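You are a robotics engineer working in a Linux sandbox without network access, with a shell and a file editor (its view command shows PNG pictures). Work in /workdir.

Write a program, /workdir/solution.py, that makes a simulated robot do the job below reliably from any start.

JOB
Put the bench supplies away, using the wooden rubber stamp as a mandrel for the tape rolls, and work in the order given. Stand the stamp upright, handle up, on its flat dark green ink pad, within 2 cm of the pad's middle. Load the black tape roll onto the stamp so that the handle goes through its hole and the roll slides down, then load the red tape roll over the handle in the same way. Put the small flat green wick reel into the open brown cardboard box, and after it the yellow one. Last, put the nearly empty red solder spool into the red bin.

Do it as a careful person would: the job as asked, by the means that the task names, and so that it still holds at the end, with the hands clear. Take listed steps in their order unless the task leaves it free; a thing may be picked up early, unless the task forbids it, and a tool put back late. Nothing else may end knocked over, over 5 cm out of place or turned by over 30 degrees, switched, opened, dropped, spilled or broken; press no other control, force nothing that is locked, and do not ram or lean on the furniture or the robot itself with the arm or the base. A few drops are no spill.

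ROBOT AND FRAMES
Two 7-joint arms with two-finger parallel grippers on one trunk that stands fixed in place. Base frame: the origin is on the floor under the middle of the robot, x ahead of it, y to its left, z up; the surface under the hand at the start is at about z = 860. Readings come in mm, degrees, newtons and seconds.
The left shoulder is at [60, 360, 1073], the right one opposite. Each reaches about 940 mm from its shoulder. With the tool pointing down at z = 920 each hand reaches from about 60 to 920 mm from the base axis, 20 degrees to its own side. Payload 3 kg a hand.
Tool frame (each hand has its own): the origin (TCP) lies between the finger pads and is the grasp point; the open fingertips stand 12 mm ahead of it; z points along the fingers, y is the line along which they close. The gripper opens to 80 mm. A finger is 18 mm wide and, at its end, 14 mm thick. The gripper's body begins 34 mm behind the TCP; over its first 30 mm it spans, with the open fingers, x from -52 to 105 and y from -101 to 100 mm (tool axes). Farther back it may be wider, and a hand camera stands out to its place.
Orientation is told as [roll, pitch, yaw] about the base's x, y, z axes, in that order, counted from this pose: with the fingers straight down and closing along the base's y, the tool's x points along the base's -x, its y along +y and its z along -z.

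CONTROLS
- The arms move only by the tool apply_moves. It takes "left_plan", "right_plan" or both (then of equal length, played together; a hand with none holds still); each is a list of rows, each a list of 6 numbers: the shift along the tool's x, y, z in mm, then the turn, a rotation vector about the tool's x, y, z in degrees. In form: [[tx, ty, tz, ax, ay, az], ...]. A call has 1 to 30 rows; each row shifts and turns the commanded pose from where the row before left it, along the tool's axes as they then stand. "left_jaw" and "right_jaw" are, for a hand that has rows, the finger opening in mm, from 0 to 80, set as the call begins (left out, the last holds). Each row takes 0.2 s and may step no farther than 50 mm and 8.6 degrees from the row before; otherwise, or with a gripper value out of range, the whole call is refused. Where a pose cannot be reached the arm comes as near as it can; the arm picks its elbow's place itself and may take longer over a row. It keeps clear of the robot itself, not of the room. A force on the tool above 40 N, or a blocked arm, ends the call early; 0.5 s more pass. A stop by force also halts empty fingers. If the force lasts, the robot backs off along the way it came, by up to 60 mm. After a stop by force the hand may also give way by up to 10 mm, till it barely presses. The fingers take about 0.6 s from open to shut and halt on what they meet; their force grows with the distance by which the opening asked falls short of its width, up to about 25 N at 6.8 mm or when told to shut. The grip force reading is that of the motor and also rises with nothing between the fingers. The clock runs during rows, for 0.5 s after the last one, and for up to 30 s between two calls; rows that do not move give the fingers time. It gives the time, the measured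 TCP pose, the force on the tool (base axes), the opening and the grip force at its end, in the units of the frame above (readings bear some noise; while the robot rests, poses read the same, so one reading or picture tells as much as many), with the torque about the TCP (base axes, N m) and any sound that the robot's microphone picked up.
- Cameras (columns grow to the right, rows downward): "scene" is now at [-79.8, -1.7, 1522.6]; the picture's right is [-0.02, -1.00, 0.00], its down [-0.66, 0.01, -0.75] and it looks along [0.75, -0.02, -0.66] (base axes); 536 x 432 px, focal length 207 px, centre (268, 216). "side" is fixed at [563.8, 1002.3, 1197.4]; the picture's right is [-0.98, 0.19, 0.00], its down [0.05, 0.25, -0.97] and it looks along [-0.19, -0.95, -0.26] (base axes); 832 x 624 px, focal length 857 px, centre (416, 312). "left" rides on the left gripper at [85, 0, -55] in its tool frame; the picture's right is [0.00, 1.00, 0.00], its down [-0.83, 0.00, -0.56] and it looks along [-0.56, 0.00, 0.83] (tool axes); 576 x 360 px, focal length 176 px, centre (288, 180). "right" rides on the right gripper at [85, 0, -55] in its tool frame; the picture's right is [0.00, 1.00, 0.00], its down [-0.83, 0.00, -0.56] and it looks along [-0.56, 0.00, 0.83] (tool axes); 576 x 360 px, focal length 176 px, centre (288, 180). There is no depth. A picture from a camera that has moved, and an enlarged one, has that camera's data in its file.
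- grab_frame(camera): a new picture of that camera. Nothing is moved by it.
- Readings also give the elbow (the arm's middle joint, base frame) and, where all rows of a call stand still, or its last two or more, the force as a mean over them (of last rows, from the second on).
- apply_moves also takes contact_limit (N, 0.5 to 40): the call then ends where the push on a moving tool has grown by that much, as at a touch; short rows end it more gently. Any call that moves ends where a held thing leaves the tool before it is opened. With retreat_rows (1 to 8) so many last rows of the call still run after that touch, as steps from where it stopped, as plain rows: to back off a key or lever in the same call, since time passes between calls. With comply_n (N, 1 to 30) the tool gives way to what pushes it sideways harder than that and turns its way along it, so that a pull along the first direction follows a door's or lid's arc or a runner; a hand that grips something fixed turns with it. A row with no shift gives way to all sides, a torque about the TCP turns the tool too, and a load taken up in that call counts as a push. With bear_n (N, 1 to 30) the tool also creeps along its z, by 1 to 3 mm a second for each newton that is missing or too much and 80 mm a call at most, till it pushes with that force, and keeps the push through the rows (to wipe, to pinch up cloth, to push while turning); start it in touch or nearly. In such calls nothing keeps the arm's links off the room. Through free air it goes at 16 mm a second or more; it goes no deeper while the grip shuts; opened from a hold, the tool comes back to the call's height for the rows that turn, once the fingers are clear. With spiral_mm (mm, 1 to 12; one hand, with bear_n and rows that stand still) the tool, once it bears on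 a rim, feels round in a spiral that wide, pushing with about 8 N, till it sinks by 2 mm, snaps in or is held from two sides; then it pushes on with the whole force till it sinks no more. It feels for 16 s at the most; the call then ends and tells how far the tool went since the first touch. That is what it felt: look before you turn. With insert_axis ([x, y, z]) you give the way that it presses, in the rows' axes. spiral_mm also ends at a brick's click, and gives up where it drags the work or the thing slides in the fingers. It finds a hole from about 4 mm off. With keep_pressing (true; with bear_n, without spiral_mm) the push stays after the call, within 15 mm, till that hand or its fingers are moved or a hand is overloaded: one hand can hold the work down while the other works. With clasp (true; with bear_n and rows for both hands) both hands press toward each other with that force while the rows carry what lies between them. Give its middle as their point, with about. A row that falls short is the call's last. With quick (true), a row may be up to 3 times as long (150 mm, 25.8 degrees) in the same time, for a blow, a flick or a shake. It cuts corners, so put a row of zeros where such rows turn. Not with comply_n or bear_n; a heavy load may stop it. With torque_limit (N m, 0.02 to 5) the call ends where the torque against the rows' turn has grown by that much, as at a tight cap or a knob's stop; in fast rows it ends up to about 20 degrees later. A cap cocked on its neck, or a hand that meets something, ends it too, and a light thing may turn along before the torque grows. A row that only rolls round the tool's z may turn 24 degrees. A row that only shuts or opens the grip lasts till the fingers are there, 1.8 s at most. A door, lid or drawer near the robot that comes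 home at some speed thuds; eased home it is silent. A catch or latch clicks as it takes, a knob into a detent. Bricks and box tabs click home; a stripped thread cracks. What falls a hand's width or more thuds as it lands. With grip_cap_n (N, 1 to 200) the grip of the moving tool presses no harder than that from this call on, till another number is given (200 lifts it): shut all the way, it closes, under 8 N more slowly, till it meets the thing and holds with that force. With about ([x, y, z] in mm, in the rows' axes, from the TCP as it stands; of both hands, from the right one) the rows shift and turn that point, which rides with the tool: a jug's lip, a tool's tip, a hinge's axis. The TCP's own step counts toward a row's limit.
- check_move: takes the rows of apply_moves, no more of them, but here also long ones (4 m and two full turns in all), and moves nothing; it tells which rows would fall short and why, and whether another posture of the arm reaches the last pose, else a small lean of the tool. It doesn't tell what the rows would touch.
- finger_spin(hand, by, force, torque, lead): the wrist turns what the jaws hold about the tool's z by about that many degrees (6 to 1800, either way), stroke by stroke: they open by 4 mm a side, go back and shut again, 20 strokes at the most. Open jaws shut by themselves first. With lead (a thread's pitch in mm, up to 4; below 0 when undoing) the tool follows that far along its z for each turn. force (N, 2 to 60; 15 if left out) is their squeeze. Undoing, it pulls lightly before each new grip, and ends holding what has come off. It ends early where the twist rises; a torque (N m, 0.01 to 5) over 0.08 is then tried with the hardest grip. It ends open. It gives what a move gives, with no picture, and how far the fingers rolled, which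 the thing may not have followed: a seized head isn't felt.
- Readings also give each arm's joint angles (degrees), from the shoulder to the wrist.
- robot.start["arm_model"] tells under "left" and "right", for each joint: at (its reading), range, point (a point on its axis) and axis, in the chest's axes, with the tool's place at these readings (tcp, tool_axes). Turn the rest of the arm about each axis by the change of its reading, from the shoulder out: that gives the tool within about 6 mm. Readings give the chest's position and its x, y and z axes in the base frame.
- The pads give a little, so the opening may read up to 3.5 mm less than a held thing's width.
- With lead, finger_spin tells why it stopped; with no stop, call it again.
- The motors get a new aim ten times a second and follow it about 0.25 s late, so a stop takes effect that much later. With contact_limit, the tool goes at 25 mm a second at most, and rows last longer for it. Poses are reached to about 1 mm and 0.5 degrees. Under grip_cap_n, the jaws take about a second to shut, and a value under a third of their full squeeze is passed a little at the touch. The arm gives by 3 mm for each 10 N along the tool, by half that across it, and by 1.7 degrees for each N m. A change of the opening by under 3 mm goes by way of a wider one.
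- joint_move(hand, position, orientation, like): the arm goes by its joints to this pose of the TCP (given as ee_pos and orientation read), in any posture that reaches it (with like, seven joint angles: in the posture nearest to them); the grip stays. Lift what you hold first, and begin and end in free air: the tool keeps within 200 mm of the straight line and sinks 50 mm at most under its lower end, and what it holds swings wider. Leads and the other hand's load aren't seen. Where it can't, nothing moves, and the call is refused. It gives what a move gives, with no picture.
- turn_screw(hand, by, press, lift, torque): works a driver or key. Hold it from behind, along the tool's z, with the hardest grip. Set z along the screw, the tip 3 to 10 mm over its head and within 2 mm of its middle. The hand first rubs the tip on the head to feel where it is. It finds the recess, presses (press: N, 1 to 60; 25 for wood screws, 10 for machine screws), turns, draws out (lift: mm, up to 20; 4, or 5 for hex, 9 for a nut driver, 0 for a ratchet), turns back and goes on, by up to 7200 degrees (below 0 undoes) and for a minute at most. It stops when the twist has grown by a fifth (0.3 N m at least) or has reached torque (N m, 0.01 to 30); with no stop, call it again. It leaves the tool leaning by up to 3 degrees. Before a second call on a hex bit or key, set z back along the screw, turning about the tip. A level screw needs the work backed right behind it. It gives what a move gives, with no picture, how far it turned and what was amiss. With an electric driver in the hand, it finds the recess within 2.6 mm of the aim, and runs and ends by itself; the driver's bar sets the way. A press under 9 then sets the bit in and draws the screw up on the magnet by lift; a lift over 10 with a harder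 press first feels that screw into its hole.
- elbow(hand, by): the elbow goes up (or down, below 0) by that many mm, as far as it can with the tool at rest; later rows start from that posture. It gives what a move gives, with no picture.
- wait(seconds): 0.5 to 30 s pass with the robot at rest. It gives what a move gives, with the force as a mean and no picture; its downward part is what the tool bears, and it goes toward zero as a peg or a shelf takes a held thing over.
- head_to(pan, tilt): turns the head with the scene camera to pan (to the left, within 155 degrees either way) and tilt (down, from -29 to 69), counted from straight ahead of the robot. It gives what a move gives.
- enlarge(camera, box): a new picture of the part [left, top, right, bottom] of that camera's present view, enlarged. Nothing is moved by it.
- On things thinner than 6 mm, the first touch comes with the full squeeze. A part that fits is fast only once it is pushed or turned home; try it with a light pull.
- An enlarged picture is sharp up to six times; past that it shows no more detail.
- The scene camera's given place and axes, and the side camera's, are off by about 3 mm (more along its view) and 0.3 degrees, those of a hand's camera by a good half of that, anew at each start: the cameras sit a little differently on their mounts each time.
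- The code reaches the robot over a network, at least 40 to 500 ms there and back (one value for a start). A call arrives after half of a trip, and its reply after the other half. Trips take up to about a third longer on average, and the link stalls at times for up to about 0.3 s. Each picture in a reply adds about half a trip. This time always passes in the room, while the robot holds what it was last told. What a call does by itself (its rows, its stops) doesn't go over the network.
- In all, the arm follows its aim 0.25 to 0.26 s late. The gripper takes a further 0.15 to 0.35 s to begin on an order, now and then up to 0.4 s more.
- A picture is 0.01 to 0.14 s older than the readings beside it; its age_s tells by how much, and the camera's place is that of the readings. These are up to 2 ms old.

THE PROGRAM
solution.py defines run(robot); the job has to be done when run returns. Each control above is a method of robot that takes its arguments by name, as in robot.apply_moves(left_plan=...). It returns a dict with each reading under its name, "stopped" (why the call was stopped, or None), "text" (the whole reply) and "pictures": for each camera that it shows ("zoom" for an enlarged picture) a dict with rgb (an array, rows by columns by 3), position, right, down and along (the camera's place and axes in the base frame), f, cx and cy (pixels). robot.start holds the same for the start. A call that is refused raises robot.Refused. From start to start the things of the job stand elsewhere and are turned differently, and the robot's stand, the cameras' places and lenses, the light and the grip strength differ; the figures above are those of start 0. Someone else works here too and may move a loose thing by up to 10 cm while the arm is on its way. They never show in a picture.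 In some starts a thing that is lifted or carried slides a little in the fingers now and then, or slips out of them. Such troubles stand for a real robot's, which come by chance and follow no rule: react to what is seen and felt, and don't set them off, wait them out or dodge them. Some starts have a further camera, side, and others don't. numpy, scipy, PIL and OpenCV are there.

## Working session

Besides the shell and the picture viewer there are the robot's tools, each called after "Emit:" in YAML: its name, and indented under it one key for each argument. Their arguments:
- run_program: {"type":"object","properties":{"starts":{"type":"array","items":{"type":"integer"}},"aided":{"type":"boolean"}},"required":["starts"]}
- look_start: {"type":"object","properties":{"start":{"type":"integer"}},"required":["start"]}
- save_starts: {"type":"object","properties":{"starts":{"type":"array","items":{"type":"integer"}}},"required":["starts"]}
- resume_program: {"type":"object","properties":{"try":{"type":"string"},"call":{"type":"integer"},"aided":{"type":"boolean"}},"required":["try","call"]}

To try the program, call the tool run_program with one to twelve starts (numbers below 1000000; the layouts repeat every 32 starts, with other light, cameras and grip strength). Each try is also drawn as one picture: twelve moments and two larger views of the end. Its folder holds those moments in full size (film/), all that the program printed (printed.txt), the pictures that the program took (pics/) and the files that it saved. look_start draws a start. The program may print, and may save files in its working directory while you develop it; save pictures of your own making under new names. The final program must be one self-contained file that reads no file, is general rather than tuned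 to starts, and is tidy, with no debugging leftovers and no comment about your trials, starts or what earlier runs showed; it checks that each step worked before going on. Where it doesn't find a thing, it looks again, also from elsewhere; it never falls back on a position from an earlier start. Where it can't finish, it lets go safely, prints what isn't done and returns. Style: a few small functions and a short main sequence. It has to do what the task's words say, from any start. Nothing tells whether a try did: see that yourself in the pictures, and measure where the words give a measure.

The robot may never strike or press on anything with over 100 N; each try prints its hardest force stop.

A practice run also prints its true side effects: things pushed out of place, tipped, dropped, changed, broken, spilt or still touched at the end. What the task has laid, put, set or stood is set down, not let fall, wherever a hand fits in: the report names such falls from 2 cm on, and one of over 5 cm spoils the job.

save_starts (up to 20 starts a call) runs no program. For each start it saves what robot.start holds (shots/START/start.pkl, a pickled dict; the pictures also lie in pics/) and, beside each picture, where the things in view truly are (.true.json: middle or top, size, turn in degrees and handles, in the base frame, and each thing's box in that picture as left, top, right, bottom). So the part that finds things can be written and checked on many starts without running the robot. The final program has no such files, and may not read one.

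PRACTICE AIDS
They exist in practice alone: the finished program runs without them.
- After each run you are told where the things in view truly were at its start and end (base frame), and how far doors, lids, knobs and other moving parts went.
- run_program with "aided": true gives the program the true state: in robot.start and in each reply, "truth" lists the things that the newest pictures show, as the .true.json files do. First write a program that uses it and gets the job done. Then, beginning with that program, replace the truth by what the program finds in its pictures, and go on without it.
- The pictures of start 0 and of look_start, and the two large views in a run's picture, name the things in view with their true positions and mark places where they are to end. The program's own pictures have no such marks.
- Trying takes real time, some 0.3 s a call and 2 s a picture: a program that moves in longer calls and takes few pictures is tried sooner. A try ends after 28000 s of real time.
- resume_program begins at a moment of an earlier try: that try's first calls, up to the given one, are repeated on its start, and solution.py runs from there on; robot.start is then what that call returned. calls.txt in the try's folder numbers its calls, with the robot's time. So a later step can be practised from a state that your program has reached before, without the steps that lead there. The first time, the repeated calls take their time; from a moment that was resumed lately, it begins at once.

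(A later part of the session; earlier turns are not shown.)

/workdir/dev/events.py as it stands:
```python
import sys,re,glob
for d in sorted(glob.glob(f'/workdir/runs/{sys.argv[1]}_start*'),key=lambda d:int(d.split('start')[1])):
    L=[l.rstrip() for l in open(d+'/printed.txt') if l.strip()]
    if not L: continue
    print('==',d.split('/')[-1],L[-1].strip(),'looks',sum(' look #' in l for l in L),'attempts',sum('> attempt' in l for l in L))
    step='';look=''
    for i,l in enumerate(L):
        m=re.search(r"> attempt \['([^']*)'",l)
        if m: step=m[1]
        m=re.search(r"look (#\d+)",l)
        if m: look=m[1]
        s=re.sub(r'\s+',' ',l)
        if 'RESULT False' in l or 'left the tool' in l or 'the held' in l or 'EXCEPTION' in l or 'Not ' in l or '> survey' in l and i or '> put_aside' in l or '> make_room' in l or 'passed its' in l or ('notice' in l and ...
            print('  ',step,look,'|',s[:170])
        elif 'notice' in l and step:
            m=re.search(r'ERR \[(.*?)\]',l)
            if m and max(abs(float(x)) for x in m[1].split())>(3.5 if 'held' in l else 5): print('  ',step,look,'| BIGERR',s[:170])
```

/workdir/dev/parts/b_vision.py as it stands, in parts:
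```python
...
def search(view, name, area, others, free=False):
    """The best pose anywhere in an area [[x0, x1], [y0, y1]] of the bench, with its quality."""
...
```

```bash
cd /workdir/dev; for s in 11 12 13 14; do python events.py 012 | awk "/start$s/{f=1;n=0} f&&n++<16" | cut -c1-200; done; grep -v '^\s*$' ../runs/012_start13/printed.txt | sed -n 1,110p | cut -c1-190
```

```text
== 012_start11 1153.9  END cpu 297 looks 174 attempts 40
   red tape #16 |  99.3 move l [477.5 146.7 974. 0. 0. -20.3] err [ -0.4 1.2 -19. -0.1 -0.3 -0. ] gap 0.0 F [-0.7, -0.8, 0.6] {'step': 15} STOP stopped in row 7 (left hand): the held thing
   red tape #16 |  99.3 deliver RESULT False ['red tape']
   red tape #16 |  99.3 > put_aside []
   red tape #16 |  99.3 lose NOTE red tape
   red tape #16 |  101.1 > survey ['red tape']
   red tape #21 |  121.5 lose NOTE stamp
   red tape #21 |  121.5 deliver RESULT False ['red tape']
   red tape #21 |  121.5 > put_aside []
   red tape #21 |  135.2 > survey ['stamp']
   stamp #23 |  144.9 pick RESULT False ['stamp']
   red tape #27 |  169.0 lose NOTE stamp
   red tape #27 |  169.0 deliver RESULT False ['red tape']
   red tape #27 |  169.0 > put_aside []
   red tape #27 |  187.5 > survey ['stamp']
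   red tape #28 | BIGERR  191.2 notice stamp True q 0.95 [654.7 122.5 909.3 4.1 5.1 4. ] ERR [-4.3 1.5 9.3] tilt 6/0
== 012_start12 1792.0  END cpu 361 looks 227 attempts 40
   red tape #19 |  122.1 lose NOTE stamp
   red tape #19 |  122.1 deliver RESULT False ['red tape']
   red tape #19 |  122.1 > put_aside []
   red tape #19 |  139.5 > survey ['stamp']
   stamp #21 | BIGERR  152.2 notice stamp True q 0.94 [627.2 73.8 909.9 -3. -4.7 150.3] ERR [-6.8 -1.2 9.9] tilt 6/0
   stamp #22 | BIGERR  152.2 notice stamp True q 0.94 [627.9 74. 908.5 -2.4 -4.8 160.2] ERR [-6.1 -1. 8.5] tilt 5/0
   stamp #22 |  152.2 pick RESULT False ['stamp']
   stamp #22 |  152.2 > make_room ['stamp']
   stamp #25 |  173.1 > put_aside []
   stamp #25 |  175.9 move l [631. 74.1 967.6 -0.2 -0.1 32.3] err [-1.4 -1. -0.3 -0.1 -0.2 0. ] gap 0.2 F [0.6, 0.1, 0.6] {'step': 15} STOP stopped in row 5 (left hand): the held thing 
   stamp #25 |  175.9 lose NOTE black tape
   stamp #25 |  177.5 > survey ['black tape']
   stamp #26 | BIGERR  180.6 notice black tape True q 0.81 [ 637.8 71.2 889.9 133.4 -22.2 -125.1] ERR [-5.2 1.2 -2.1] tilt 50/12
   stamp #27 | BIGERR  195.2 notice stamp True q 0.88 [625.7 75.3 927.5 5.2 23.7 177.2] ERR [-8.3 1.3 27.5] tilt 24/0
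   stamp #28 | BIGERR  195.2 notice stamp True q 0.88 [625.7 75.3 927.5 5.2 23.7 177.2] ERR [-8.3 1.3 27.5] tilt 24/0
== 012_start13 1117.7  END cpu 218 looks 141 attempts 40
   red tape #18 |  102.7 move l [694.2 -20.5 962.5 0. -0.2 -48.2] err [ 1.9 -0.2 -0.1 0.1 -0.3 0.1] gap 0.0 F [0.1, -0.1, -0.4] {'step': 15} STOP stopped in row 6 (left hand): the held thi
   red tape #18 |  102.7 deliver RESULT False ['red tape']
   red tape #18 |  102.7 > put_aside []
   red tape #18 |  102.7 lose NOTE red tape
   red tape #18 |  104.1 > survey ['red tape']
   red tape #22 |  138.7 move l [699.5 -19.7 962.5 0. 0.1 -43.9] err [-1.5 -0.7 -1.3 0.1 -0.1 -0.1] gap 0.0 F [-0.2, -0.4, -0.5] {'step': 15} STOP stopped in row 6 (left hand): the held th
   red tape #22 |  138.7 deliver RESULT False ['red tape']
   red tape #22 |  138.7 > put_aside []
   red tape #22 |  138.7 lose NOTE red tape
   red tape #22 |  140.1 > survey ['red tape']
   red tape #27 |  178.4 lose NOTE stamp
   red tape #27 |  178.4 deliver RESULT False ['red tape']
   red tape #27 |  178.4 > put_aside []
   red tape #27 |  192.1 > survey ['stamp']
   red tape #28 | BIGERR  199.0 notice stamp True q 0.94 [688.7 73.8 918.8 -3.6 -1. 115.9] ERR [-6.3 0.8 18.8] tilt 4/0
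== 012_start14 1171.8  END cpu 257 looks 123 attempts 40
   red tape #18 |  127.8 lose NOTE stamp
   red tape #18 |  127.8 deliver RESULT False ['red tape']
   red tape #18 |  127.8 > put_aside []
   red tape #18 |  141.2 > survey ['stamp']
   stamp #21 |  154.0 pick RESULT False ['stamp']
   red tape #25 |  190.5 lose NOTE stamp
   red tape #25 |  190.5 deliver RESULT False ['red tape']
   red tape #25 |  190.5 > put_aside []
   red tape #25 |  208.3 > survey ['stamp']
   stamp #29 |  232.8 pick RESULT False ['stamp']
   red tape #33 |  274.4 lose NOTE stamp
   red tape #33 |  274.4 deliver RESULT False ['red tape']
   red tape #33 |  274.4 > put_aside []
   red tape #33 |  289.6 > survey ['stamp']
   stamp #36 |  308.1 pick RESULT False ['stamp']
   0.0  > survey ['bin', 'black tape', 'box', 'green reel', 'pad', 'panel', 'red tape', 'spool', 'stamp', 'yellow reel']
   2.6  move l [ 430.  480. 1170.    0.    0.    0.] err [ 0.   2.3  1.  -0.2 -0.1 -0.1] gap 80.2 F [0.8, 0.5, 0.8] {'jaw': 80} 
   4.2  move r [ 520. -380. 1170.    0.    0.    0.] err [ 0.2 -2.5  1.5  0.1  0.   0. ] gap 80.0 F [0.5, 1.0, 0.2] {'jaw': 80} 
   4.2  look #0 right mount [-2.7 -1.2  2.6] n=1 call 3
   4.2  search panel q 0.82
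   4.2  notice panel True q 0.82 [ 774.4 -681.6  906.2    0.     0.     0. ] 
   4.2  search bin q 0.90
   4.2  notice bin True q 0.90 [ 551.1 -465.4  877.5    0.    -0.    85.7] ERR [2.1 0.6 0.5] tilt 0/0
   4.2  search box q 0.89
   4.2  notice box True q 0.89 [ 516.  -220.8  880.     0.     0.   -21.4] ERR [1.  2.2 0. ] tilt 0/0
   4.2  search spool q 0.81
   4.2  notice spool True q 0.81 [ 596.5 -356.4  881.2    0.     0.     0. ] ERR [0.5 0.6 0.1] tilt 0/0
   4.2  search red tape q 0.81
   4.2  notice red tape True q 0.81 [696.7 -17.7 869.5   0.    0.    0. ] ERR [2.7 2.3 0.5] tilt 0/0
   4.2  search black tape q 0.84
   4.2  notice black tape True q 0.84 [607.6 164.2 869.5   0.    0.    0. ] ERR [2.6 3.2 0.5] tilt 0/0
   4.2  search pad q 0.79
   4.2  notice pad True q 0.79 [698.3  73.5 865.2   0.    0.   65.5] ERR [3.3 1.5 0.2] tilt 0/0
   4.2  search green reel q 0.74
   4.2  notice green reel True q 0.74 [559.3 -76.1 864.5   0.    0.    0. ] ERR [1.3 1.9 0.5] tilt 0/0
   4.2  search yellow reel q 0.76
   4.2  notice yellow reel True q 0.76 [468.4  15.6 864.5   0.    0.    0. ] ERR [1.4 2.6 0.5] tilt 0/0
   4.2  search stamp q 0.00
   4.2  notice stamp False q 0.00 
   7.9  move r [ 520. -120. 1170.    0.    0.    0.] err [ 1.3  3.4 -1.4 -0.2  0.   0. ] gap 80.0 F [0.4, 0.3, 0.1] {'jaw': 80} 
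   8.7  move r [ 520. -120. 1170.    0.    0.    0.] err [ 0.  -0.7  0.1  0.   0.   0. ] gap 80.0 F [0.3, -0.3, 0.3] {'jaw': 80} 
   8.7  look #1 right mount [-2.7 -1.   2.6] n=2 call 6
   8.7  search stamp q 0.90
   8.7  notice stamp True q 0.90 [481.  212.5 890.    0.   -0.   90.3] ERR [2.  2.5 0. ] tilt 0/0
   8.7  survey RESULT True
   8.7  > attempt ['stamp']
   8.7    plan_grasp l stamp [481. 212. 888.   0.   0.  -0.] open 50 room 50.0 merit 27
   8.7    plan_grasp r stamp [481. 212. 888.   0.   0.  -1.] open 50 room 50.0 merit 27
  12.1    move r [ 430. -480. 1170.    0.    0.    0.] err [-3.3  0.4  0.4  0.2 -0.1  0. ] gap 80.0 F [0.6, 0.6, 0.0] {'jaw': 80} 
  12.8    move r [ 430. -480. 1170.    0.    0.    0.] err [ 1.3  0.1 -0.6  0.   0.   0. ] gap 80.0 F [-1.0, 0.5, -0.6] {'jaw': 80} 
  12.8    > pick ['stamp']
  12.8      plan_grasp l stamp [481. 212. 888.   0.   0.  -0.] open 50 room 50.0 merit 27
  15.4      move l [ 481.   212.5 1000.     0.     0.    -0.3] err [ 0.  -0.5 -2.1  0.1  0.   0.3] gap 80.2 F [-0.2, 1.3, 0.6] {'jaw': 80} 
  15.4      look #2 left mount [-0.5 -1.  -1. ] n=1 call 10
  15.4      notice stamp True q 0.93 [480.4 210.  890.    0.   -0.   90. ] ERR [1.4 0.  0. ] tilt 0/0
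  15.4      plan_grasp l stamp [480. 210. 888.   0.   0.  -1.] open 50 room 50.0 merit 27
  17.5      move l [480.4 210.  945.    0.    0.   -0.6] err [ 2.  -0.2  0.8  0.   0.2 -0.3] gap 49.9 F [0.5, -0.3, -0.9] {'jaw': 50} 
  18.2      move l [480.4 210.  945.    0.    0.   -0.6] err [-0.6 -0.1  1.   0.   0.1 -0.2] gap 49.9 F [0.2, 0.0, 0.4] {'jaw': 50} 
  19.0      move l [480.4 210.  945.    0.    0.   -0.6] err [-0.9  1.  -0.7  0.  -0.3  0.3] gap 49.9 F [-0.5, -0.7, 0.2] {'jaw': 50} 
  19.8      move l [480.4 210.  945.    0.    0.   -0.6] err [ 0.2 -0.1  0.2  0.   0.2 -0.2] gap 49.9 F [-0.2, 0.0, 0.0] {'jaw': 50} 
  19.8      look #3 left mount [-0.5 -1.  -1. ] n=1 call 15
  19.8      notice stamp True q 0.92 [479.7 209.9 890.    0.   -0.   90.7] ERR [ 0.7 -0.1  0. ] tilt 0/0
  19.8      plan_grasp l stamp [480. 210. 888.   0.   0.  -1.] open 50 room 50.0 merit 27
  21.1      move l [479.7 209.9 945.    0.    0.   -0.7] err [ 0.  -1.   0.5  0.   0.2 -0.1] gap 49.9 F [-0.1, 0.7, -0.2] {'jaw': 50} 
  21.9      move l [479.7 209.9 945.    0.    0.   -0.7] err [-0.3  0.3 -0.9  0.  -0.3  0.4] gap 49.9 F [0.1, 0.6, -0.3] {'jaw': 50} 
  24.9      move l [479.7 209.9 887.8   0.    0.   -0.7] err [ 0.6  0.6 -0.7  0.  -0.2 -0.1] gap 49.9 F [0.0, 0.2, 0.4] {'step': 5, 'contact_limit': 6} 
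  25.6      move l [479.7 209.9 887.8   0.    0.   -0.7] err [-0.8 -0.3 -0.8  0.   0.2 -0.1] gap 49.9 F [-0.2, 0.3, 0.9] {'step': 5, 'contact_limit': 6} 
  26.4      move l [479.7 209.9 887.8   0.    0.   -0.7] err [ 0.   0.5  0.2  0.   0.3 -0.1] gap 49.9 F [-0.3, -0.1, 0.4] {'step': 5, 'contact_limit': 6} 
  26.4      look #4 left mount [-0.5 -1.  -1. ] n=1 call 21
  26.4      notice stamp True q 0.93 [482.  209.7 890.    0.   -0.   87.5] ERR [ 3.  -0.3  0. ] tilt 0/0
  30.1      move l [479.7 210.4 888.    0.    0.3  -0.8] err [-0.2 -0.5 -0.1  0.  -0.5  0. ] gap 11.3 F [0.4, 0.7, -0.6] {'jaw': 0, 'grip_cap_n': 12} 
  30.1    pick RESULT True ['stamp']
  30.1    > deliver ['stamp']
  32.3      move l [479.5 209.9 986.9   0.   -0.2  -0.8] err [ 0.2 -2.1 -0.3  0.   0.  -0. ] gap 11.3 F [0.9, 0.1, 0.0] {'step': 15} 
  35.2      move l [747.5  65.6 986.9   0.   -0.2  -9.2] err [-0.3  2.  -4.6  0.   0.3  0.1] gap 11.3 F [-0.3, -0.3, -0.5] {'step': 30} 
  35.9      move l [747.5  65.6 986.9   0.   -0.2  -9.2] err [-0.3  0.2  1.3  0.1  0.1  0.1] gap 11.3 F [0.0, 1.1, 0.0] {'step': 30} 
  35.9      look #5 left mount [-0.5 -1.  -1. ] n=1 call 26
  35.9      notice_held stamp True q 1.00 off [-0.2  0.  -2.1] pitch -0.2 ERR [ 0.4 -0.2  0.3] tilt 0/0
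  35.9      notice pad True q 0.94 [695.1  71.9 865.2   0.   -0.   68.2] ERR [ 0.1 -0.1  0.2] tilt 0/0
  35.9      look #6 left mount [-0.5 -1.  -1. ] n=1 call 27
  35.9      notice_held stamp True q 1.00 off [-0.2  0.  -2.1] pitch -0.2 ERR [ 1.4 -0.2  0.3] tilt 0/0
  35.9      notice pad True q 0.94 [695.2  72.2 865.2   0.   -0.   68.5] ERR [0.2 0.2 0.2] tilt 0/0
  37.9      move l [695.   72.2 988.2   0.   -0.2  -9.4] err [-0.5 -0.6 -1.1  0.  -0.3 -0. ] gap 11.3 F [0.5, 0.4, -0.1] {'step': 30} 
  37.9      look #7 left mount [-0.5 -1.  -1. ] n=1 call 29
  37.9      notice_held stamp True q 0.99 off [-0.2  0.  -2.1] pitch -0.2 ERR [ 0.6 -0.4  0.2] tilt 0/0
  37.9      stays pad RESULT True q 0.92
  37.9      > set_down []
  39.3        move l [695.   72.2 987.1   0.   -0.2  -9.4] err [0.8 0.5 0.6 0.  0.2 0. ] gap 11.3 F [-0.4, 0.1, -0.6] {} 
  40.1        move l [695.   72.2 987.1   0.   -0.2  -9.4] err [-0.6  0.6  1.5  0.  -0.3  0. ] gap 11.3 F [-0.4, -0.1, -1.3] {} 
  40.9        move l [695.   72.2 987.1   0.   -0.2  -9.4] err [-0.3  0.2  0.4 -0.1  0.2  0. ] gap 11.3 F [0.5, -0.5, 0.0] {} 
  45.6        move l [695.   72.2 905.4   0.   -0.2  -9.4] err [ 0.6 -0.8  1.3  0.   0.2  0.1] gap 11.3 F [0.5, 0.1, -0.9] {'step': 4, 'contact_limit': 3} 
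  46.4        move l [695.   72.2 905.4   0.   -0.2  -9.4] err [ 0.3 -0.1  0.2  0.  -0.3  0. ] gap 11.3 F [-0.4, -0.1, -0.2] {'step': 4, 'contact_limit': 3} 
  49.1        move l [695.   72.2 886.4   0.   -0.2  -9.4] err [ 0.6  0.3 11.8  0.  -0.3  0. ] gap 11.3 F [0.7, -0.5, -0.3] {'step': 1, 'contact_limit': 2} STOP stopped in row 11 (left hand)
  50.5        move l [695.6  72.5 898.2   0.   -0.5  -9.4] err [ 0.   0.  -0.1  0.   0.   0. ] gap 50.5 F [0.0, 1.0, -0.3] {'jaw': 50} 
  50.5        look #8 left mount [-0.5 -1.  -1. ] n=1 call 37
  50.5      set_down RESULT True []
  50.5    deliver RESULT True ['stamp']
  50.5    > check ['stamp']
  52.5      move l [ 695.6   72.5 1000.     0.    -0.5   -9.4] err [ 1.1  0.5 -0.9  0.   0.   0. ] gap 50.5 F [-0.6, 0.2, -1.3] {'step': 20} 
  53.2      move l [ 695.6   72.5 1000.     0.    -0.5   -9.4] err [-0.7 -0.5  0.2  0.   0.   0. ] gap 50.5 F [-0.5, 0.6, 0.1] {'jaw': None} 
  53.2      look #9 left mount [-0.5 -1.  -1. ] n=1 call 40
  53.2      notice stamp True q 0.94 [695.8  72.7 900.5   0.    0.   80. ] ERR [ 0.8 -0.3  0.5] tilt 0/0
  53.2    check RESULT None ['stamp']
  53.2  attempt RESULT None ['stamp']
  53.2  > attempt ['black tape']
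  53.2    plan_grasp l black tape [605. 161. 877.   0.   0.  -9.] open 80 room 41.6 merit 29
  53.2    plan_grasp r black tape [605. 161. 877.   0.   0.   1.] open 80 room 41.2 merit 28
  53.2    > pick ['black tape']
  53.2      plan_grasp l black tape [605. 161. 877.   0.   0.  -9.] open 80 room 41.6 merit 29
  55.6      move l [ 605.   161.5 1000.     0.     0.    -9. ] err [ 0.7  0.3 -1.1 -0.2  0.1  0.1] gap 80.0 F [1.5, 0.4, 0.3] {'jaw': 80} 
  55.6      look #10 left mount [-0.5 -1.  -1. ] n=2 call 42
  55.6      notice black tape True q 0.91 [604.4 160.9 869.5   0.    0.    0. ] ERR [-0.6 -0.1  0.5] tilt 0/0
  55.6      plan_grasp l black tape [604. 161. 877.   0.   0.  -9.] open 80 room 42.2 merit 29
  57.6      move l [604.4 160.9 904.    0.    0.   -9.1] err [-2.7 -0.2 -0.2  0.4  0.  -0.3] gap 80.0 F [-0.5, -0.6, 0.2] {'jaw': 80} 
  58.4      move l [604.4 160.9 904.    0.    0.   -9.1] err [ 0.2  0.8 -0.2 -0.1  0.   0.3] gap 80.0 F [0.9, 0.2, 0.3] {'jaw': 80} 
  58.4      look #11 left mount [-0.5 -0.9 -1. ] n=3 call 45
  58.4      notice black tape True q 0.96 [604.5 160.7 869.5   0.    0.    0. ] ERR [-0.5 -0.3  0.5] tilt 0/0
  58.4      plan_grasp l black tape [605. 161. 877.   0.   0.  -9.] open 80 room 42.0 merit 29
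  60.0      move l [604.5 160.7 904.    0.    0.   -9.1] err [ 0.9 -0.6  1.2 -0.1  0.  -0.2] gap 80.0 F [-0.1, 0.3, -0.5] {'jaw': 80} 
  60.7      move l [604.5 160.7 904.    0.    0.   -9.1] err [ 0.7  0.5  1.5 -0.1  0.   0.3] gap 80.0 F [-0.3, -0.2, -0.2] {'jaw': 80} 
  61.5      move l [604.5 160.7 904.    0.    0.   -9.1] err [-0.   0.8 -0.6 -0.1  0.  -0.2] gap 80.0 F [0.5, 0.1, -0.1] {'jaw': 80} 
  62.2      move l [604.5 160.7 904.    0.    0.   -9.1] err [-0.2 -0.8  0.5 -0.1 -0.1 -0.2] gap 80.0 F [-0.5, 0.4, -0.5] {'jaw': 80} 
  64.0      move l [604.5 160.7 877.    0.    0.   -9.1] err [0.2 0.4 0.3 0.3 0.  0.1] gap 80.0 F [-0.4, 0.9, 0.4] {'step': 5, 'contact_limit': 6} 
  64.0      look #12 left mount [-0.5 -1.  -1. ] n=4 call 51
  64.0      notice black tape True q 0.97 [604.9 160.7 869.5   0.    0.    0. ] ERR [-0.1 -0.3  0.5] tilt 0/0
```

```bash
cd /workdir/dev; grep -v '^\s*$' ../runs/012_start13/printed.txt | awk '$1>92 && $1<166' | grep -v plan_grasp | cut -c1-210; echo; grep -n "tilt [0-9]*/[1-9][0-9]" ../runs/012_start11/printed.txt | cut -c1-170 | head -8; grep -n "tilt [0-9]*/[1-9][0-9]" ../runs/012_start14/printed.txt | cut -c1-170| head -8;  grep -c "left the tool\|the held thing" ../runs/012_*/printed.txt
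```

```text
  93.5      move l [694.6 -20.5 904.    0.    0.  -47.9] err [-0.  -0.5  0.6 -0.3 -0.1  0.1] gap 80.1 F [-0.7, -0.7, 0.0] {'jaw': 80} 
  95.3      move l [694.6 -20.5 877.    0.    0.  -47.9] err [ 1.   0.1  0.4  0.   0.1 -0.4] gap 80.1 F [0.2, 0.5, 0.2] {'step': 5, 'contact_limit': 6} 
  96.0      move l [694.6 -20.5 877.    0.    0.  -47.9] err [1.  0.3 0.2 0.  0.1 0.1] gap 80.1 F [0.4, -0.7, -0.3] {'step': 5, 'contact_limit': 6} 
  96.8      move l [694.6 -20.5 877.    0.    0.  -47.9] err [-0.2  0.5  1.2  0.   0.1  0.1] gap 80.1 F [0.0, 0.8, 0.7] {'step': 5, 'contact_limit': 6} 
  97.5      move l [694.6 -20.5 877.    0.    0.  -47.9] err [-0.4 -0.  -0.1  0.  -0.3 -0.3] gap 80.1 F [-0.3, 0.7, 0.4] {'step': 5, 'contact_limit': 6} 
  97.5      look #18 left mount [-0.5 -1.1 -1. ] n=6 call 77
  97.5      notice red tape True q 0.92 [694.5 -20.6 869.5   0.    0.    0. ] ERR [ 0.5 -0.6  0.5] tilt 0/0
 100.2      move l [694.2 -20.5 876.9   0.   -0.3 -48.2] err [ 0.   0.  -0.3  0.   0.1  0. ] gap 59.5 F [-0.5, 0.4, -0.2] {'jaw': 0, 'grip_cap_n': 200} 
 100.2    pick RESULT True ['red tape']
 100.2    > deliver ['red tape']
 102.7      move l [694.2 -20.5 962.5   0.   -0.2 -48.2] err [ 1.9 -0.2 -0.1  0.1 -0.3  0.1] gap 0.0 F [0.1, -0.1, -0.4] {'step': 15} STOP stopped in row 6 (left hand): the held thing left the tool; the command
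 102.7    deliver RESULT False ['red tape']
 102.7    > put_aside []
 102.7      lose NOTE red tape
 104.1      move l [696.1 -20.7 962.4   0.1  -0.5 -48.1] err [ 0.   0.1 -0.2  0.   0.   0. ] gap 29.7 F [-0.3, -0.4, 0.6] {'jaw': 30} 
 104.1    put_aside RESULT None []
 104.1  attempt RESULT None ['red tape']
 104.1  > survey ['red tape']
 105.0  move l [ 696.1  -20.6 1000.     0.1   -0.5  -48.1] err [-0.3  0.3 -1.1  0.   0.   0. ] gap 29.7 F [0.3, 0.0, -0.7] {'step': 20} 
 109.4  move l [ 430.  480. 1170.    0.    0.    0.] err [ 1.9 -1.3  2.2 -0.1  0.1  0.1] gap 79.8 F [-0.7, -0.6, -0.3] {'jaw': 80} 
 110.9  move l [ 430.  480. 1170.    0.    0.    0.] err [ 0.2  0.5 -0.3 -0.1  0.1  0.1] gap 79.8 F [-0.3, 0.1, 0.1] {'jaw': 80} 
 114.2  move r [ 716.3  -20.9 1030.     0.     0.     0. ] err [ 0.3  0.1  0.7 -0.1  0.   0. ] gap 80.0 F [-0.9, 0.3, 0.3] {'jaw': 80} 
 114.2  look #19 right mount [-2.7 -0.8  2.6] n=3 call 85
 114.2  notice red tape True q 0.89 [699.2 -19.6 869.5   0.    0.   11. ] ERR [0.2 0.4 0.5] tilt 0/0
 114.2  survey RESULT True
 114.2  > attempt ['red tape']
 118.9    move r [ 430. -480. 1170.    0.    0.    0.] err [-2.3  0.4 -6.   0.2 -0.1  0. ] gap 80.0 F [0.2, -0.6, 0.3] {'jaw': 80} 
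 119.6    move r [ 430. -480. 1170.    0.    0.    0.] err [1.9 0.3 2.9 0.  0.  0. ] gap 80.0 F [0.1, -0.4, 0.5] {'jaw': 80} 
 120.4    move r [ 430. -480. 1170.    0.    0.    0.] err [ 0.3  0.5 -0.2  0.   0.   0. ] gap 80.0 F [-0.8, 0.1, -0.4] {'jaw': 80} 
 120.4    > pick ['red tape']
 124.4      move l [ 699.2  -19.6 1000.     0.     0.   -43.7] err [-4.3 -1.  -2.3  0.3  0.1 -0.1] gap 79.8 F [-0.8, 0.2, -0.2] {'jaw': 80} 
 125.1      move l [ 699.2  -19.6 1000.     0.     0.   -43.7] err [-0.3  1.1 -0.5  0.2  0.  -0.1] gap 79.8 F [-0.4, 0.1, -0.3] {'jaw': 80} 
 125.1      look #20 left mount [-0.5 -1.2 -1. ] n=7 call 91
 125.1      notice red tape True q 0.89 [699.3 -20.2 869.5   0.    0.   18.7] ERR [ 0.3 -0.2  0.5] tilt 0/0
 127.2      move l [699.3 -20.2 904.    0.    0.  -43.7] err [-1.3  1.1  4.9 -0.2 -0.1 -0.1] gap 79.8 F [-1.3, -0.6, 0.3] {'jaw': 80} 
 127.9      move l [699.3 -20.2 904.    0.    0.  -43.7] err [ 1.3 -0.1 -1.6 -0.2 -0.1 -0.1] gap 79.8 F [-0.1, 0.5, -0.9] {'jaw': 80} 
 128.7      move l [699.3 -20.2 904.    0.    0.  -43.7] err [ 1.2 -1.2 -1.6  0.2  0.2 -0.1] gap 79.8 F [0.4, 0.8, -0.2] {'jaw': 80} 
 129.4      move l [699.3 -20.2 904.    0.    0.  -43.7] err [ 0.2 -0.4  0.8 -0.2 -0.1 -0.1] gap 79.8 F [0.3, 0.1, -0.9] {'jaw': 80} 
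 129.4      look #21 left mount [-0.5 -1.2 -1. ] n=7 call 96
 129.4      notice red tape True q 0.91 [699.2 -20.5 869.5   0.    0.   29.2] ERR [ 0.2 -0.5  0.5] tilt 0/0
 131.3      move l [699.2 -20.5 904.    0.    0.  -43.8] err [-0.2  0.1  0.3  0.2  0.2  0.5] gap 79.8 F [0.2, -0.3, 0.4] {'jaw': 80} 
 133.1      move l [699.2 -20.5 877.    0.    0.  -43.8] err [ 0.2  0.9 -0.1  0.   0.1 -0.1] gap 79.8 F [-0.6, 0.2, 0.6] {'step': 5, 'contact_limit': 6} 
 133.1      look #22 left mount [-0.5 -1.2 -1. ] n=7 call 99
 133.1      notice red tape True q 0.94 [699.3 -20.5 869.5   0.    0.   42.8] ERR [ 0.3 -0.5  0.5] tilt 0/0
 135.8      move l [699.4 -19.6 876.9   0.    0.1 -43.9] err [ 0.1 -0.1  0.2  0.   0.   0. ] gap 59.9 F [0.2, -0.4, 0.0] {'jaw': 0, 'grip_cap_n': 200} 
 135.8    pick RESULT True ['red tape']
 135.8    > deliver ['red tape']
 138.7      move l [699.5 -19.7 962.5   0.    0.1 -43.9] err [-1.5 -0.7 -1.3  0.1 -0.1 -0.1] gap 0.0 F [-0.2, -0.4, -0.5] {'step': 15} STOP stopped in row 6 (left hand): the held thing left the tool; the comman
 138.7    deliver RESULT False ['red tape']
 138.7    > put_aside []
 138.7      lose NOTE red tape
 140.1      move l [698.  -20.4 961.2   0.1   0.  -44. ] err [-0.1 -0.1  0.   0.   0.   0. ] gap 30.0 F [1.0, -0.4, 0.0] {'jaw': 30} 
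 140.1    put_aside RESULT None []
 140.1  attempt RESULT None ['red tape']
 140.1  > survey ['red tape']
 141.0  move l [ 697.9  -20.5 1000.     0.1    0.   -44. ] err [-1.8  0.3 -0.9  0.   0.   0. ] gap 30.0 F [1.3, -1.1, -0.7] {'step': 20} 
 144.7  move l [ 430.  480. 1170.    0.    0.    0.] err [ 0.9 -0.5  0.9 -0.1  0.1 -0.2] gap 79.7 F [0.5, -0.3, -0.5] {'jaw': 80} 
 148.8  move r [ 718.3  -20.6 1030.     0.     0.     0. ] err [ 0.2 -3.5  0.1  0.   0.   0. ] gap 80.0 F [-0.1, -0.3, -0.2] {'jaw': 80} 
 150.4  move r [ 718.3  -20.6 1030.     0.     0.     0. ] err [ 0.   1.6 -0.4  0.   0.   0. ] gap 80.0 F [0.0, -0.4, -0.2] {'jaw': 80} 
 150.4  look #23 right mount [-2.5 -0.9  2.5] n=4 call 107
 150.4  notice red tape True q 0.90 [701.3 -18.5 869.5   0.    0.   40.9] ERR [1.3 0.5 0.5] tilt 0/0
 150.4  survey RESULT True
 150.4  > attempt ['red tape']
 155.2    move r [ 430. -480. 1170.    0.    0.    0.] err [ 3.   2.5  3.3  0.1 -0.1  0. ] gap 80.0 F [-0.1, -0.3, 0.1] {'jaw': 80} 
 155.9    move r [ 430. -480. 1170.    0.    0.    0.] err [-0.3 -0.5 -1.7  0.   0.   0. ] gap 80.0 F [-0.6, 0.1, -0.3] {'jaw': 80} 
 155.9    > pick ['red tape']
 160.7      move l [ 701.3  -18.5 1000.     0.     0.   -39.6] err [ 4.3  2.3 -0.4  0.2  0.   0.5] gap 79.7 F [0.5, 0.6, 0.0] {'jaw': 80} 
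 162.2      move l [ 701.3  -18.5 1000.     0.     0.   -39.6] err [-0.3 -0.8  0.   0.2 -0.1 -0. ] gap 79.7 F [0.4, 0.6, -0.8] {'jaw': 80} 
 162.2      look #24 left mount [-0.5 -1.2 -1. ] n=7 call 112
 162.2      notice red tape True q 0.89 [700.7 -18.3 869.5   0.    0.   55.1] ERR [0.7 0.7 0.5] tilt 0/0
 164.4      move l [700.7 -18.3 904.    0.    0.  -43.6] err [-2.4 -2.5  1.1 -0.3  0.2 -0.4] gap 79.7 F [-0.3, -0.7, -0.2] {'jaw': 80} 
 165.1      move l [700.7 -18.3 904.    0.    0.  -43.6] err [-0.2  0.8 -0.5  0.  -0.2  0.1] gap 79.7 F [-0.4, 0.1, 0.1] {'jaw': 80} 
 165.1      look #25 left mount [-0.5 -1.2 -1. ] n=7 call 115
 165.1      notice red tape True q 0.93 [700.8 -18.9 869.5   0.    0.   69.4] ERR [0.8 0.1 0.5] tilt 0/0

614: 588.5  notice red tape True q 0.91 [666.  128.8 869.5   0.    0.    0.1] ERR [1.  0.8 0.5] tilt 0/180
623: 602.1      notice red tape True q 0.90 [665.4 127.4 869.5   0.    0.    5. ] ERR [ 0.4 -0.6  0.5] tilt 0/180
630: 609.6      notice red tape True q 0.92 [665.2 128.  869.5   0.    0.   13.2] ERR [ 0.2 -0.   0.5] tilt 0/180
638: 618.6      notice red tape True q 0.93 [665.1 127.9 869.5   0.    0.   28.4] ERR [ 0.1 -0.1  0.5] tilt 0/180
653: 633.5  notice red tape True q 0.91 [665.  118.3 869.5   0.    0.   36.2] ERR [1.  0.3 0.5] tilt 0/180
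662: 639.0      notice red tape True q 0.92 [665.1 118.1 869.5   0.    0.   57.1] ERR [1.1 0.1 0.5] tilt 0/180
666: 642.6      notice red tape True q 0.94 [665.7 118.  869.5   0.    0.   75.4] ERR [1.7 0.  0.5] tilt 0/180
672: 649.1      notice red tape True q 0.92 [666.  117.7 869.5   0.    0.   86.5] ERR [ 2.  -0.3  0.5] tilt 0/180
../runs/012_start11/printed.txt:3
../runs/012_start12/printed.txt:5
../runs/012_start13/printed.txt:4
../runs/012_start14/printed.txt:4
```

```bash
cd /workdir/dev; cat > slips.py <<'EOF'
import sys,glob,re
for d in sorted(glob.glob(f'/workdir/runs/{sys.argv[1]}_start*')):
    L=[re.sub(r'\s+',' ',l).strip() for l in open(d+'/printed.txt') if l.strip()]
    out=[];n=0
    for i,l in enumerate(L):
        if 'pick RESULT True' in l:
            n+=1; name=re.search(r"'([^']*)'",l)[1]; t0=float(l.split()[0]); gap=re.search(r'gap ([\d.]+)',L[i-1]); out.append(f"{name[:3]}{gap and gap[1]}")
        if 'the held thing' in l:
            m=re.search(r'\[(.*?)\] err',l)[1].split()
            out[-1]+=f"**SLIP(+{float(l.split()[0])-t0:.1f}s z{m[2]} {re.search(r'row .',l)[0]})"
    print(d.split('/')[-1],' '.join(out))
EOF
python slips.py 012; python slips.py 010; python slips.py 007; grep -v '^\s*$' ../runs/012_start11/printed.txt | awk '$1>540 && $1<590' | grep -v "plan_grasp\|'jaw': 80" | cut -c1-190
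```

```text
012_start11 sta11.5 bla60.3 red60.6**SLIP(+2.3s z974. row 7) red61.6 red61.5 red61.6 red61.4 red61.3 red61.2 red61.4 red60.0 red60.8 bla60.0 sta11.1 bla61.2 red59.6 red61.3 red60.9 red60.8 bla61.5**SLIP(+4.3s z969.3 row 4) sta10.8 bla61.5 red59.5 red59.6 red60.0 red60.4**SLIP(+4.6s z978.7 row 6)
012_start12 sta11.0 bla61.5 red60.7 bla61.2**SLIP(+2.8s z967.6 row 5) bla61.7 sta11.3 bla61.1 red60.2**SLIP(+2.4s z978.4 row 7) red61.0 bla61.4 sta11.4 bla60.8 red60.9 bla60.5 sta11.2 bla61.0 red60.6 bla60.7 sta11.2 bla61.3 red60.5 bla61.1 sta11.3 bla60.9 red60.2**SLIP(+2.6s z962.5 row 6) red59.6 bla60.6 sta11.2 bla60.0 red59.9 bla60.1 sta10.9 bla60.4 red59.9 bla60.4**SLIP(+3.1s z970.7 row 5) bla60.9 sta23.8 sta11.1 bla61.4**SLIP(+5.3s z962.5 row 6) bla59.5
012_start13 sta11.3 bla60.3 red59.5**SLIP(+2.5s z962.5 row 6) red59.9**SLIP(+2.9s z962.5 row 6) red60.4 red61.0 bla59.3 bla59.7**SLIP(+2.6s z897.4 row 1) bla61.5 bla61.3 bla61.4 bla61.5 bla61.5 bla61.6 bla61.4 bla61.2 bla60.9 bla61.1 bla61.2 bla61.0 bla61.1 bla61.1 bla60.9 bla61.0**SLIP(+2.4s z896.6 row 1) bla60.1 bla60.3 bla60.2 bla60.4 bla60.0 bla59.9 bla59.8 bla60.1 bla59.7 bla59.6 bla59.4 bla59.8 bla59.4 bla59.8 bla59.3
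012_start14 sta11.1 bla59.5 red59.3 red59.4 red59.3 red60.8**SLIP(+13.2s z883.3 row 1) bla59.5 sta11.1 bla59.4 red60.2**SLIP(+3.5s z962.5 row 1) red61.0**SLIP(+3.6s z962.5 row 2) red61.1**SLIP(+2.5s z981.4 row 7) red60.4 red60.9 red60.9 red60.5 bla59.2
010_start1 sta11.2 bla60.2 red61.4 gre45.0 yel44.2 spo59.9
010_start10 sta11.2 bla61.0 red60.1 gre44.1 yel44.6 spo58.4
010_start19 sta11.2 bla60.5 red59.3 gre44.0 yel44.6 spo60.8
010_start3 sta11.1 bla61.3 red60.6 gre44.2 yel44.2 spo60.5
010_start4 sta11.4 bla59.7**SLIP(+4.3s z962.5 row 9) bla61.1 red59.6 gre44.5 yel44.4 spo58.6
010_start5 sta11.3 bla60.4 red61.0 gre43.9 yel44.6 spo61.3
010_start6 sta11.4 bla60.3 red60.0 gre44.9 yel44.2 spo61.0
010_start7 sta11.2 bla60.6 red61.3 gre44.2 yel44.0 spo58.6
010_start8 sta11.3 bla61.3 red61.3 gre44.3 yel45.0 spo61.0
010_start9 sta11.3 bla61.2**SLIP(+3.2s z981. row 7) bla59.4 red60.7 gre44.2 yel44.8 spo61.5
007_start0 sta11.3 bla60.9 red61.5 gre44.5 yel44.2 spo59.3
007_start19 sta11.1 sta11.6 sta11.5 sta11.6 sta11.2 sta11.3 sta11.5 sta11.8 sta11.4 sta11.1
007_start2 sta11.2 bla60.1 red59.1 gre44.3 yel44.8 spo61.4
007_start9 sta11.3 sta11.4
 540.3  look #77 left mount [ 0.2  1.5 -3.1] n=7 call 326
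 540.3  notice stamp True q 0.81 [651.8 127.4 909.8   4.7 -20.1  61.3] ERR [-7.2  6.4  9.8] tilt 21/0
 540.3  survey RESULT True
 540.3  > attempt ['stamp']
 540.3    > pick ['stamp']
 544.1      look #78 left mount [ 0.2  1.5 -3.1] n=7 call 328
 544.1      notice stamp True q 0.84 [656.6 128.5 899.6  14.9  -8.5  69.8] ERR [-2.4  7.5 -0.4] tilt 17/0
 544.1      look #79 left mount [ 0.2  1.5 -3.1] n=7 call 329
 544.1      notice stamp True q 0.83 [655.2 122.5 903.7   1.2 -11.1 114. ] ERR [-3.8  1.5  3.7] tilt 11/0
 544.1      look #80 left mount [ 0.2  1.5 -3.1] n=7 call 330
 544.1      notice stamp True q 0.84 [657.3 121.9 901.4  -1.6  -5.9 169.2] ERR [-1.7  0.9  1.4] tilt 6/0
 544.1    pick RESULT False ['stamp']
 544.1  attempt RESULT None ['stamp']
 544.1  > attempt ['red tape']
 544.1    > pick ['red tape']
 552.4      look #81 left mount [ 0.2  1.5 -3.1] n=7 call 333
 552.4      notice red tape True q 0.91 [570.6  57.3 869.5   0.    0.    1.8] ERR [0.6 0.3 0.5] tilt 0/0
 555.9      look #82 left mount [ 0.2  1.5 -3.1] n=7 call 337
 555.9      notice red tape True q 0.94 [571.   56.8 869.5   0.    0.    1.8] ERR [ 1.  -0.2  0.5] tilt 0/0
 560.7      move l [571.   56.8 877.    0.    0.   52.3] err [-0.5 -0.5  1.   0.  -0.1  0.1] gap 79.5 F [-0.3, 0.0, 0.4] {'step': 5, 'contact_limit': 6} 
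 561.5      move l [571.   56.8 877.    0.    0.   52.3] err [ 0.3  0.3  0.3 -0.2  0.3 -0.4] gap 79.5 F [0.1, 0.2, 0.3] {'step': 5, 'contact_limit': 6} 
 561.5      look #83 left mount [ 0.2  1.5 -3.1] n=7 call 343
 561.5      notice red tape True q 0.94 [571.4  57.4 869.5   0.    0.    1.8] ERR [1.4 0.4 0.5] tilt 0/0
 563.8      move l [571.3  57.1 877.3  -0.2   0.3  51.9] err [0.2 0.  0.1 0.  0.  0. ] gap 60.8 F [-0.7, 0.4, -0.1] {'jaw': 0, 'grip_cap_n': 200} 
 563.8    pick RESULT True ['red tape']
 563.8    > deliver ['red tape']
 566.0      move l [571.5  57.1 974.   -0.2   0.3  51.9] err [-1.9  0.1 -0.5  0.   0.   0. ] gap 60.8 F [0.3, 1.0, 0.9] {'step': 15} 
 567.8      move l [684.7 164.4 974.    0.    0.3  57.3] err [ 1.5  0.4 -0.1  0.  -0.2  0. ] gap 60.8 F [-0.7, -0.1, -0.3] {'step': 30} 
 567.8      look #84 left mount [ 0.2  1.5 -3.1] n=7 call 347
 567.8      notice_held red tape True q 0.93 off [ 0.6 -0.   7.3] pitch 0.2 ERR [-0.1  0.3  0.7] tilt 0/0
 567.8      notice stamp True q 0.71 [659.4 120.2 898.8 -12.7  -7.9 169.5] ERR [ 0.4 -0.8 -1.2] tilt 15/0
 567.8      look #85 left mount [ 0.2  1.5 -3.1] n=7 call 348
 567.8      notice_held red tape True q 0.93 off [0.3 0.  7.5] pitch 0.3 ERR [0.1 0.6 0.4] tilt 0/0
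 567.8      notice stamp True q 0.72 [ 659.1  120.2  890.9  -15.    -8.1 -171.5] ERR [ 0.1 -0.8 -9.1] tilt 17/0
 567.8      lose NOTE stamp
 567.8    deliver RESULT False ['red tape']
 567.8    > put_aside []
 570.7      move l [590.6 216.8 974.    0.    0.3  83.9] err [ 0.4 -0.2 -0.2  0.1 -0.   0. ] gap 60.8 F [0.1, 0.4, -0.2] {'step': 30} 
 570.7      > set_down []
 571.5        move l [590.6 216.8 973.8   0.    0.3  83.9] err [ 0.5 -0.2 -0.1  0.1 -0.1 -0.1] gap 60.8 F [-0.3, 0.8, 0.1] {} 
 576.6        move l [590.6 216.8 884.    0.    0.3  83.9] err [-1.6 -1.   0.5  0.1 -0.1 -0.1] gap 60.8 F [-0.1, -0.5, 0.7] {'step': 4, 'contact_limit': 3} 
 577.4        move l [590.6 216.8 884.    0.    0.3  83.9] err [ 0.3 -0.1 -0.4  0.1 -0.1  0. ] gap 60.8 F [-0.2, 0.6, -0.2] {'step': 4, 'contact_limit': 3} 
 579.7        move l [590.6 216.8 865.    0.    0.3  83.9] err [-0.5 -0.  12.2  0.1 -0.1 -0.1] gap 60.8 F [-1.3, 0.3, 0.2] {'step': 1, 'contact_limit': 2} STOP stopped in row 8 (left hand): 
 580.9        move l [590.1 216.8 877.2   0.1   0.2  83.8] err [0.  0.  0.  0.  0.  0.5] gap 69.0 F [-0.1, 0.7, -1.0] {'jaw': 69} 
 580.9      set_down RESULT True []
 580.9    put_aside RESULT None []
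 580.9  attempt RESULT None ['red tape']
 580.9  > survey ['stamp']
 582.9  move l [ 590.1  216.8 1000.     0.1    0.2   84.3] err [0.2 0.3 0.5 0.  0.1 0.1] gap 69.0 F [-0.1, -0.3, 0.7] {'step': 20} 
 585.8  look #86 left mount [ 0.2  1.5 -3.1] n=7 call 357
 585.8  notice stamp True q 0.82 [ 650.2  124.1  916.2  -12.1    3.4 -145.9] ERR [-8.8  3.1 16.2] tilt 13/0
 585.8  survey RESULT True
 585.8  > attempt ['stamp']
 585.8    > pick ['stamp']
```

```bash
cd /workdir/dev; grep -v '^\s*$' ../runs/012_start14/printed.txt | grep -v "plan_grasp\|'jaw': 80\|look #" | awk '/pick RESULT True .*black/{n++} n>=4' | cut -c1-190 | head -60; echo;  grep -v '^\s*$' ../runs/012_start14/printed.txt | grep -B14 "883.3.*the held" | cut -c1-260; grep "the held thing" ../runs/012_start14/calls.txt | head -3; head -5 ../runs/012_start14/calls.txt | cut -c1-300
```

```text
1035.5      pick RESULT True ['black tape']
1035.5      > put_aside []
1037.9        move l [571.1  58.7 964.9  -0.3 -20.4 -67.7] err [-0.3  0.4 -0.4  0.   0.  -0.1] gap 59.2 F [-0.1, -0.1, -0.8] {'step': 15} 
1039.6        move l [522.4 -23.4 964.9   0.  -20.7 -96.6] err [ 0.3 -0.5 -1.   0.1  0.2  0.5] gap 59.2 F [0.4, 0.3, -0.2] {'step': 30} 
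1039.6        > set_down []
1040.8          move l [522.4 -23.4 963.9   0.  -20.7 -96.1] err [-0.2 -0.4  0.1  0.   0.1 -0.4] gap 59.2 F [-0.3, 0.3, -0.9] {} 
1045.6          move l [522.4 -23.4 886.    0.  -20.7 -96.1] err [0.9 0.3 1.9 0.  0.1 0.1] gap 59.2 F [0.1, 0.1, 0.1] {'step': 4, 'contact_limit': 3} 
1046.8          move l [522.4 -23.4 886.    0.  -20.7 -96.1] err [-0.4  0.6  0.8  0.   0.1  0.1] gap 59.2 F [0.2, 0.3, -1.2] {'step': 4, 'contact_limit': 3} 
1048.0          move l [522.4 -23.4 886.    0.  -20.7 -96.1] err [-0.3 -0.4 -0.7  0.   0.1  0.1] gap 59.2 F [0.3, 0.4, -0.2] {'step': 4, 'contact_limit': 3} 
1050.6          move l [522.4 -23.4 867.    0.  -20.7 -96.1] err [-0.5  0.3 11.5  0.   0.1  0.1] gap 59.2 F [-0.5, -0.3, -0.2] {'step': 1, 'contact_limit': 2} STOP stopped in row 8 (left han
1052.3          move l [521.9 -23.1 878.5   0.  -20.6 -96. ] err [-0.1 -0.1 -0.1  0.   0.   0. ] gap 69.2 F [0.2, 0.0, -1.1] {'jaw': 69} 
1052.3        set_down RESULT True []
1052.3      put_aside RESULT None []
1052.3    make_room RESULT None ['stamp']
1052.3  attempt RESULT None ['stamp']
1052.3  > attempt ['stamp']
1052.3    > pick ['stamp']
1055.1      move l [ 521.8  -23.2 1000.     0.   -20.6  -96. ] err [ 1.3 -0.2  0.4  0.   0.1 -0. ] gap 69.2 F [-0.5, -1.0, -0.6] {'step': 20} 
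1059.9      search stamp q 0.94
1059.9      notice stamp True q 0.94 [570.6  58.  898.9   0.2   0.7 113. ] ERR [-0.4  0.  -1.1] tilt 1/0
1059.9      notice stamp True q 0.94 [570.5  58.  897.8  -0.3   1.1 112.7] ERR [-0.5  0.  -2.2] tilt 1/0
1072.7      move l [ 570.5   58.   953.1    0.     0.  -211.6] err [ 1.4 -1.  42.9  0.4 28.8  0.2] gap 50.1 F [-0.2, 0.0, 0.3] {'jaw': 50} 
1073.7      move l [ 570.5   58.   953.1    0.     0.  -211.6] err [ 0.5 -0.8 41.2 -0.1 28.6 -0.1] gap 50.1 F [0.6, 0.4, 0.3] {'jaw': 50} 
1074.9      move l [ 570.5   58.   953.1    0.     0.  -211.6] err [ 0.6 -0.8 39.8 -0.1 28.6 -0.1] gap 50.1 F [0.6, -0.6, 0.1] {'jaw': 50} 
1076.0      move l [ 570.5   58.   953.1    0.     0.  -211.6] err [-1.1 -0.3 39.   0.2 28.3  0. ] gap 50.1 F [-0.9, -0.1, 0.4] {'jaw': 50} 
1076.0    pick RESULT False ['stamp']
1076.0  attempt RESULT None ['stamp']
1076.0  > attempt ['stamp']
1076.0    > pick ['stamp']
1082.6    pick RESULT False ['stamp']
1082.6  attempt RESULT None ['stamp']
1082.6  > attempt ['stamp']
1082.6    > pick ['stamp']
1085.4      move l [ 568.    59.5 1000.     0.2   28.2 -211.5] err [-0.8  0.1 -1.4 -0.3  0.4 -0.2] gap 79.9 F [0.3, 0.5, 0.6] {'step': 20} 
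1090.0    pick RESULT False ['stamp']
1090.0  attempt RESULT None ['stamp']
1090.0  > attempt ['stamp']
1090.0    > pick ['stamp']
1095.9    pick RESULT False ['stamp']
1095.9  attempt RESULT None ['stamp']
1095.9  > attempt ['stamp']
1095.9    > pick ['stamp']
1102.0    pick RESULT False ['stamp']
1102.0  attempt RESULT None ['stamp']
1102.0  > attempt ['stamp']
1102.0    > pick ['stamp']
1108.2    pick RESULT False ['stamp']
1108.2  attempt RESULT None ['stamp']
1108.2  > attempt ['stamp']
1108.2    > pick ['stamp']
1111.0      move l [ 560.8   63.  1000.     0.    27.5 -211.7] err [-1.1  1.5 -2.1 -0.3  0.5 -0.1] gap 79.9 F [-0.1, -0.1, 0.3] {'step': 20} 
1115.6    pick RESULT False ['stamp']
1115.6  attempt RESULT None ['stamp']
1115.6  > attempt ['stamp']
1115.6    > pick ['stamp']
1121.6    pick RESULT False ['stamp']
1121.6  attempt RESULT None ['stamp']
1121.6  > attempt ['stamp']
1121.6    > pick ['stamp']
1127.5    pick RESULT False ['stamp']

 346.6      move r [697.8  81.6 878.2  -0.1 -10.2  19.9] err [ 0.3  0.4 -0.9  0.2  0.4 -0.2] gap 60.8 F [0.3, -0.1, -0.4] {'jaw': 0, 'grip_cap_n': 200} 
 346.6    pick RESULT True ['red tape']
 346.6    > deliver ['red tape']
 349.2      move r [698.1  82.  972.2   0.1  -9.8  19.7] err [-0.6 -0.5 -0.8  0.   0.   0. ] gap 60.8 F [0.5, -0.8, -0.5] {'step': 15} 
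 350.9      move r [612.   77.8 972.2   0.   -9.8  20.7] err [ 0.   0.   0.8  0.   0.2 -0. ] gap 60.8 F [-0.2, -0.1, -0.8] {'step': 30} 
 350.9      look #41 right mount [-2.9 -1.6  5.4] n=7 call 167
 350.9      notice_held red tape True q 0.91 off [2.  0.  6.6] pitch -9.9 ERR [1.2 0.5 1.2] tilt 0/0
 350.9      notice stamp True q 0.92 [566.   61.4 900.7  -8.7   4.3 -95.5] ERR [-2.   2.4  0.7] tilt 10/0
 350.9      lose NOTE stamp
 350.9    deliver RESULT False ['red tape']
 350.9    > put_aside []
 354.4      move r [663.3  -2.5 960.3   0.   -9.9   7.7] err [ 0.6  1.4  0.6  0.  -0.1 -0.1] gap 60.8 F [-0.4, -0.9, -0.5] {'step': 30} 
 354.4      > set_down []
 355.6        move r [663.3  -2.5 960.9   0.   -9.9   7.6] err [-0.1 -0.5 -0.1  0.  -0.1 -0.1] gap 60.8 F [0.0, -0.6, -0.4] {} 
 359.8        move r [663.3  -2.5 883.3   0.   -9.9   7.6] err [-0.3 -1.  19.5  0.  -0.1 -0.1] gap 0.0 F [0.3, -0.2, -0.6] {'step': 4, 'contact_limit': 3} STOP stopped in row 17 (right hand): the held thing left the tool; the commanded pose
1 3.4 s apply_moves
2 5.2 s apply_moves
3 6.9 s apply_moves
4 7.3 s grab_frame
5 11.6 s apply_moves
```

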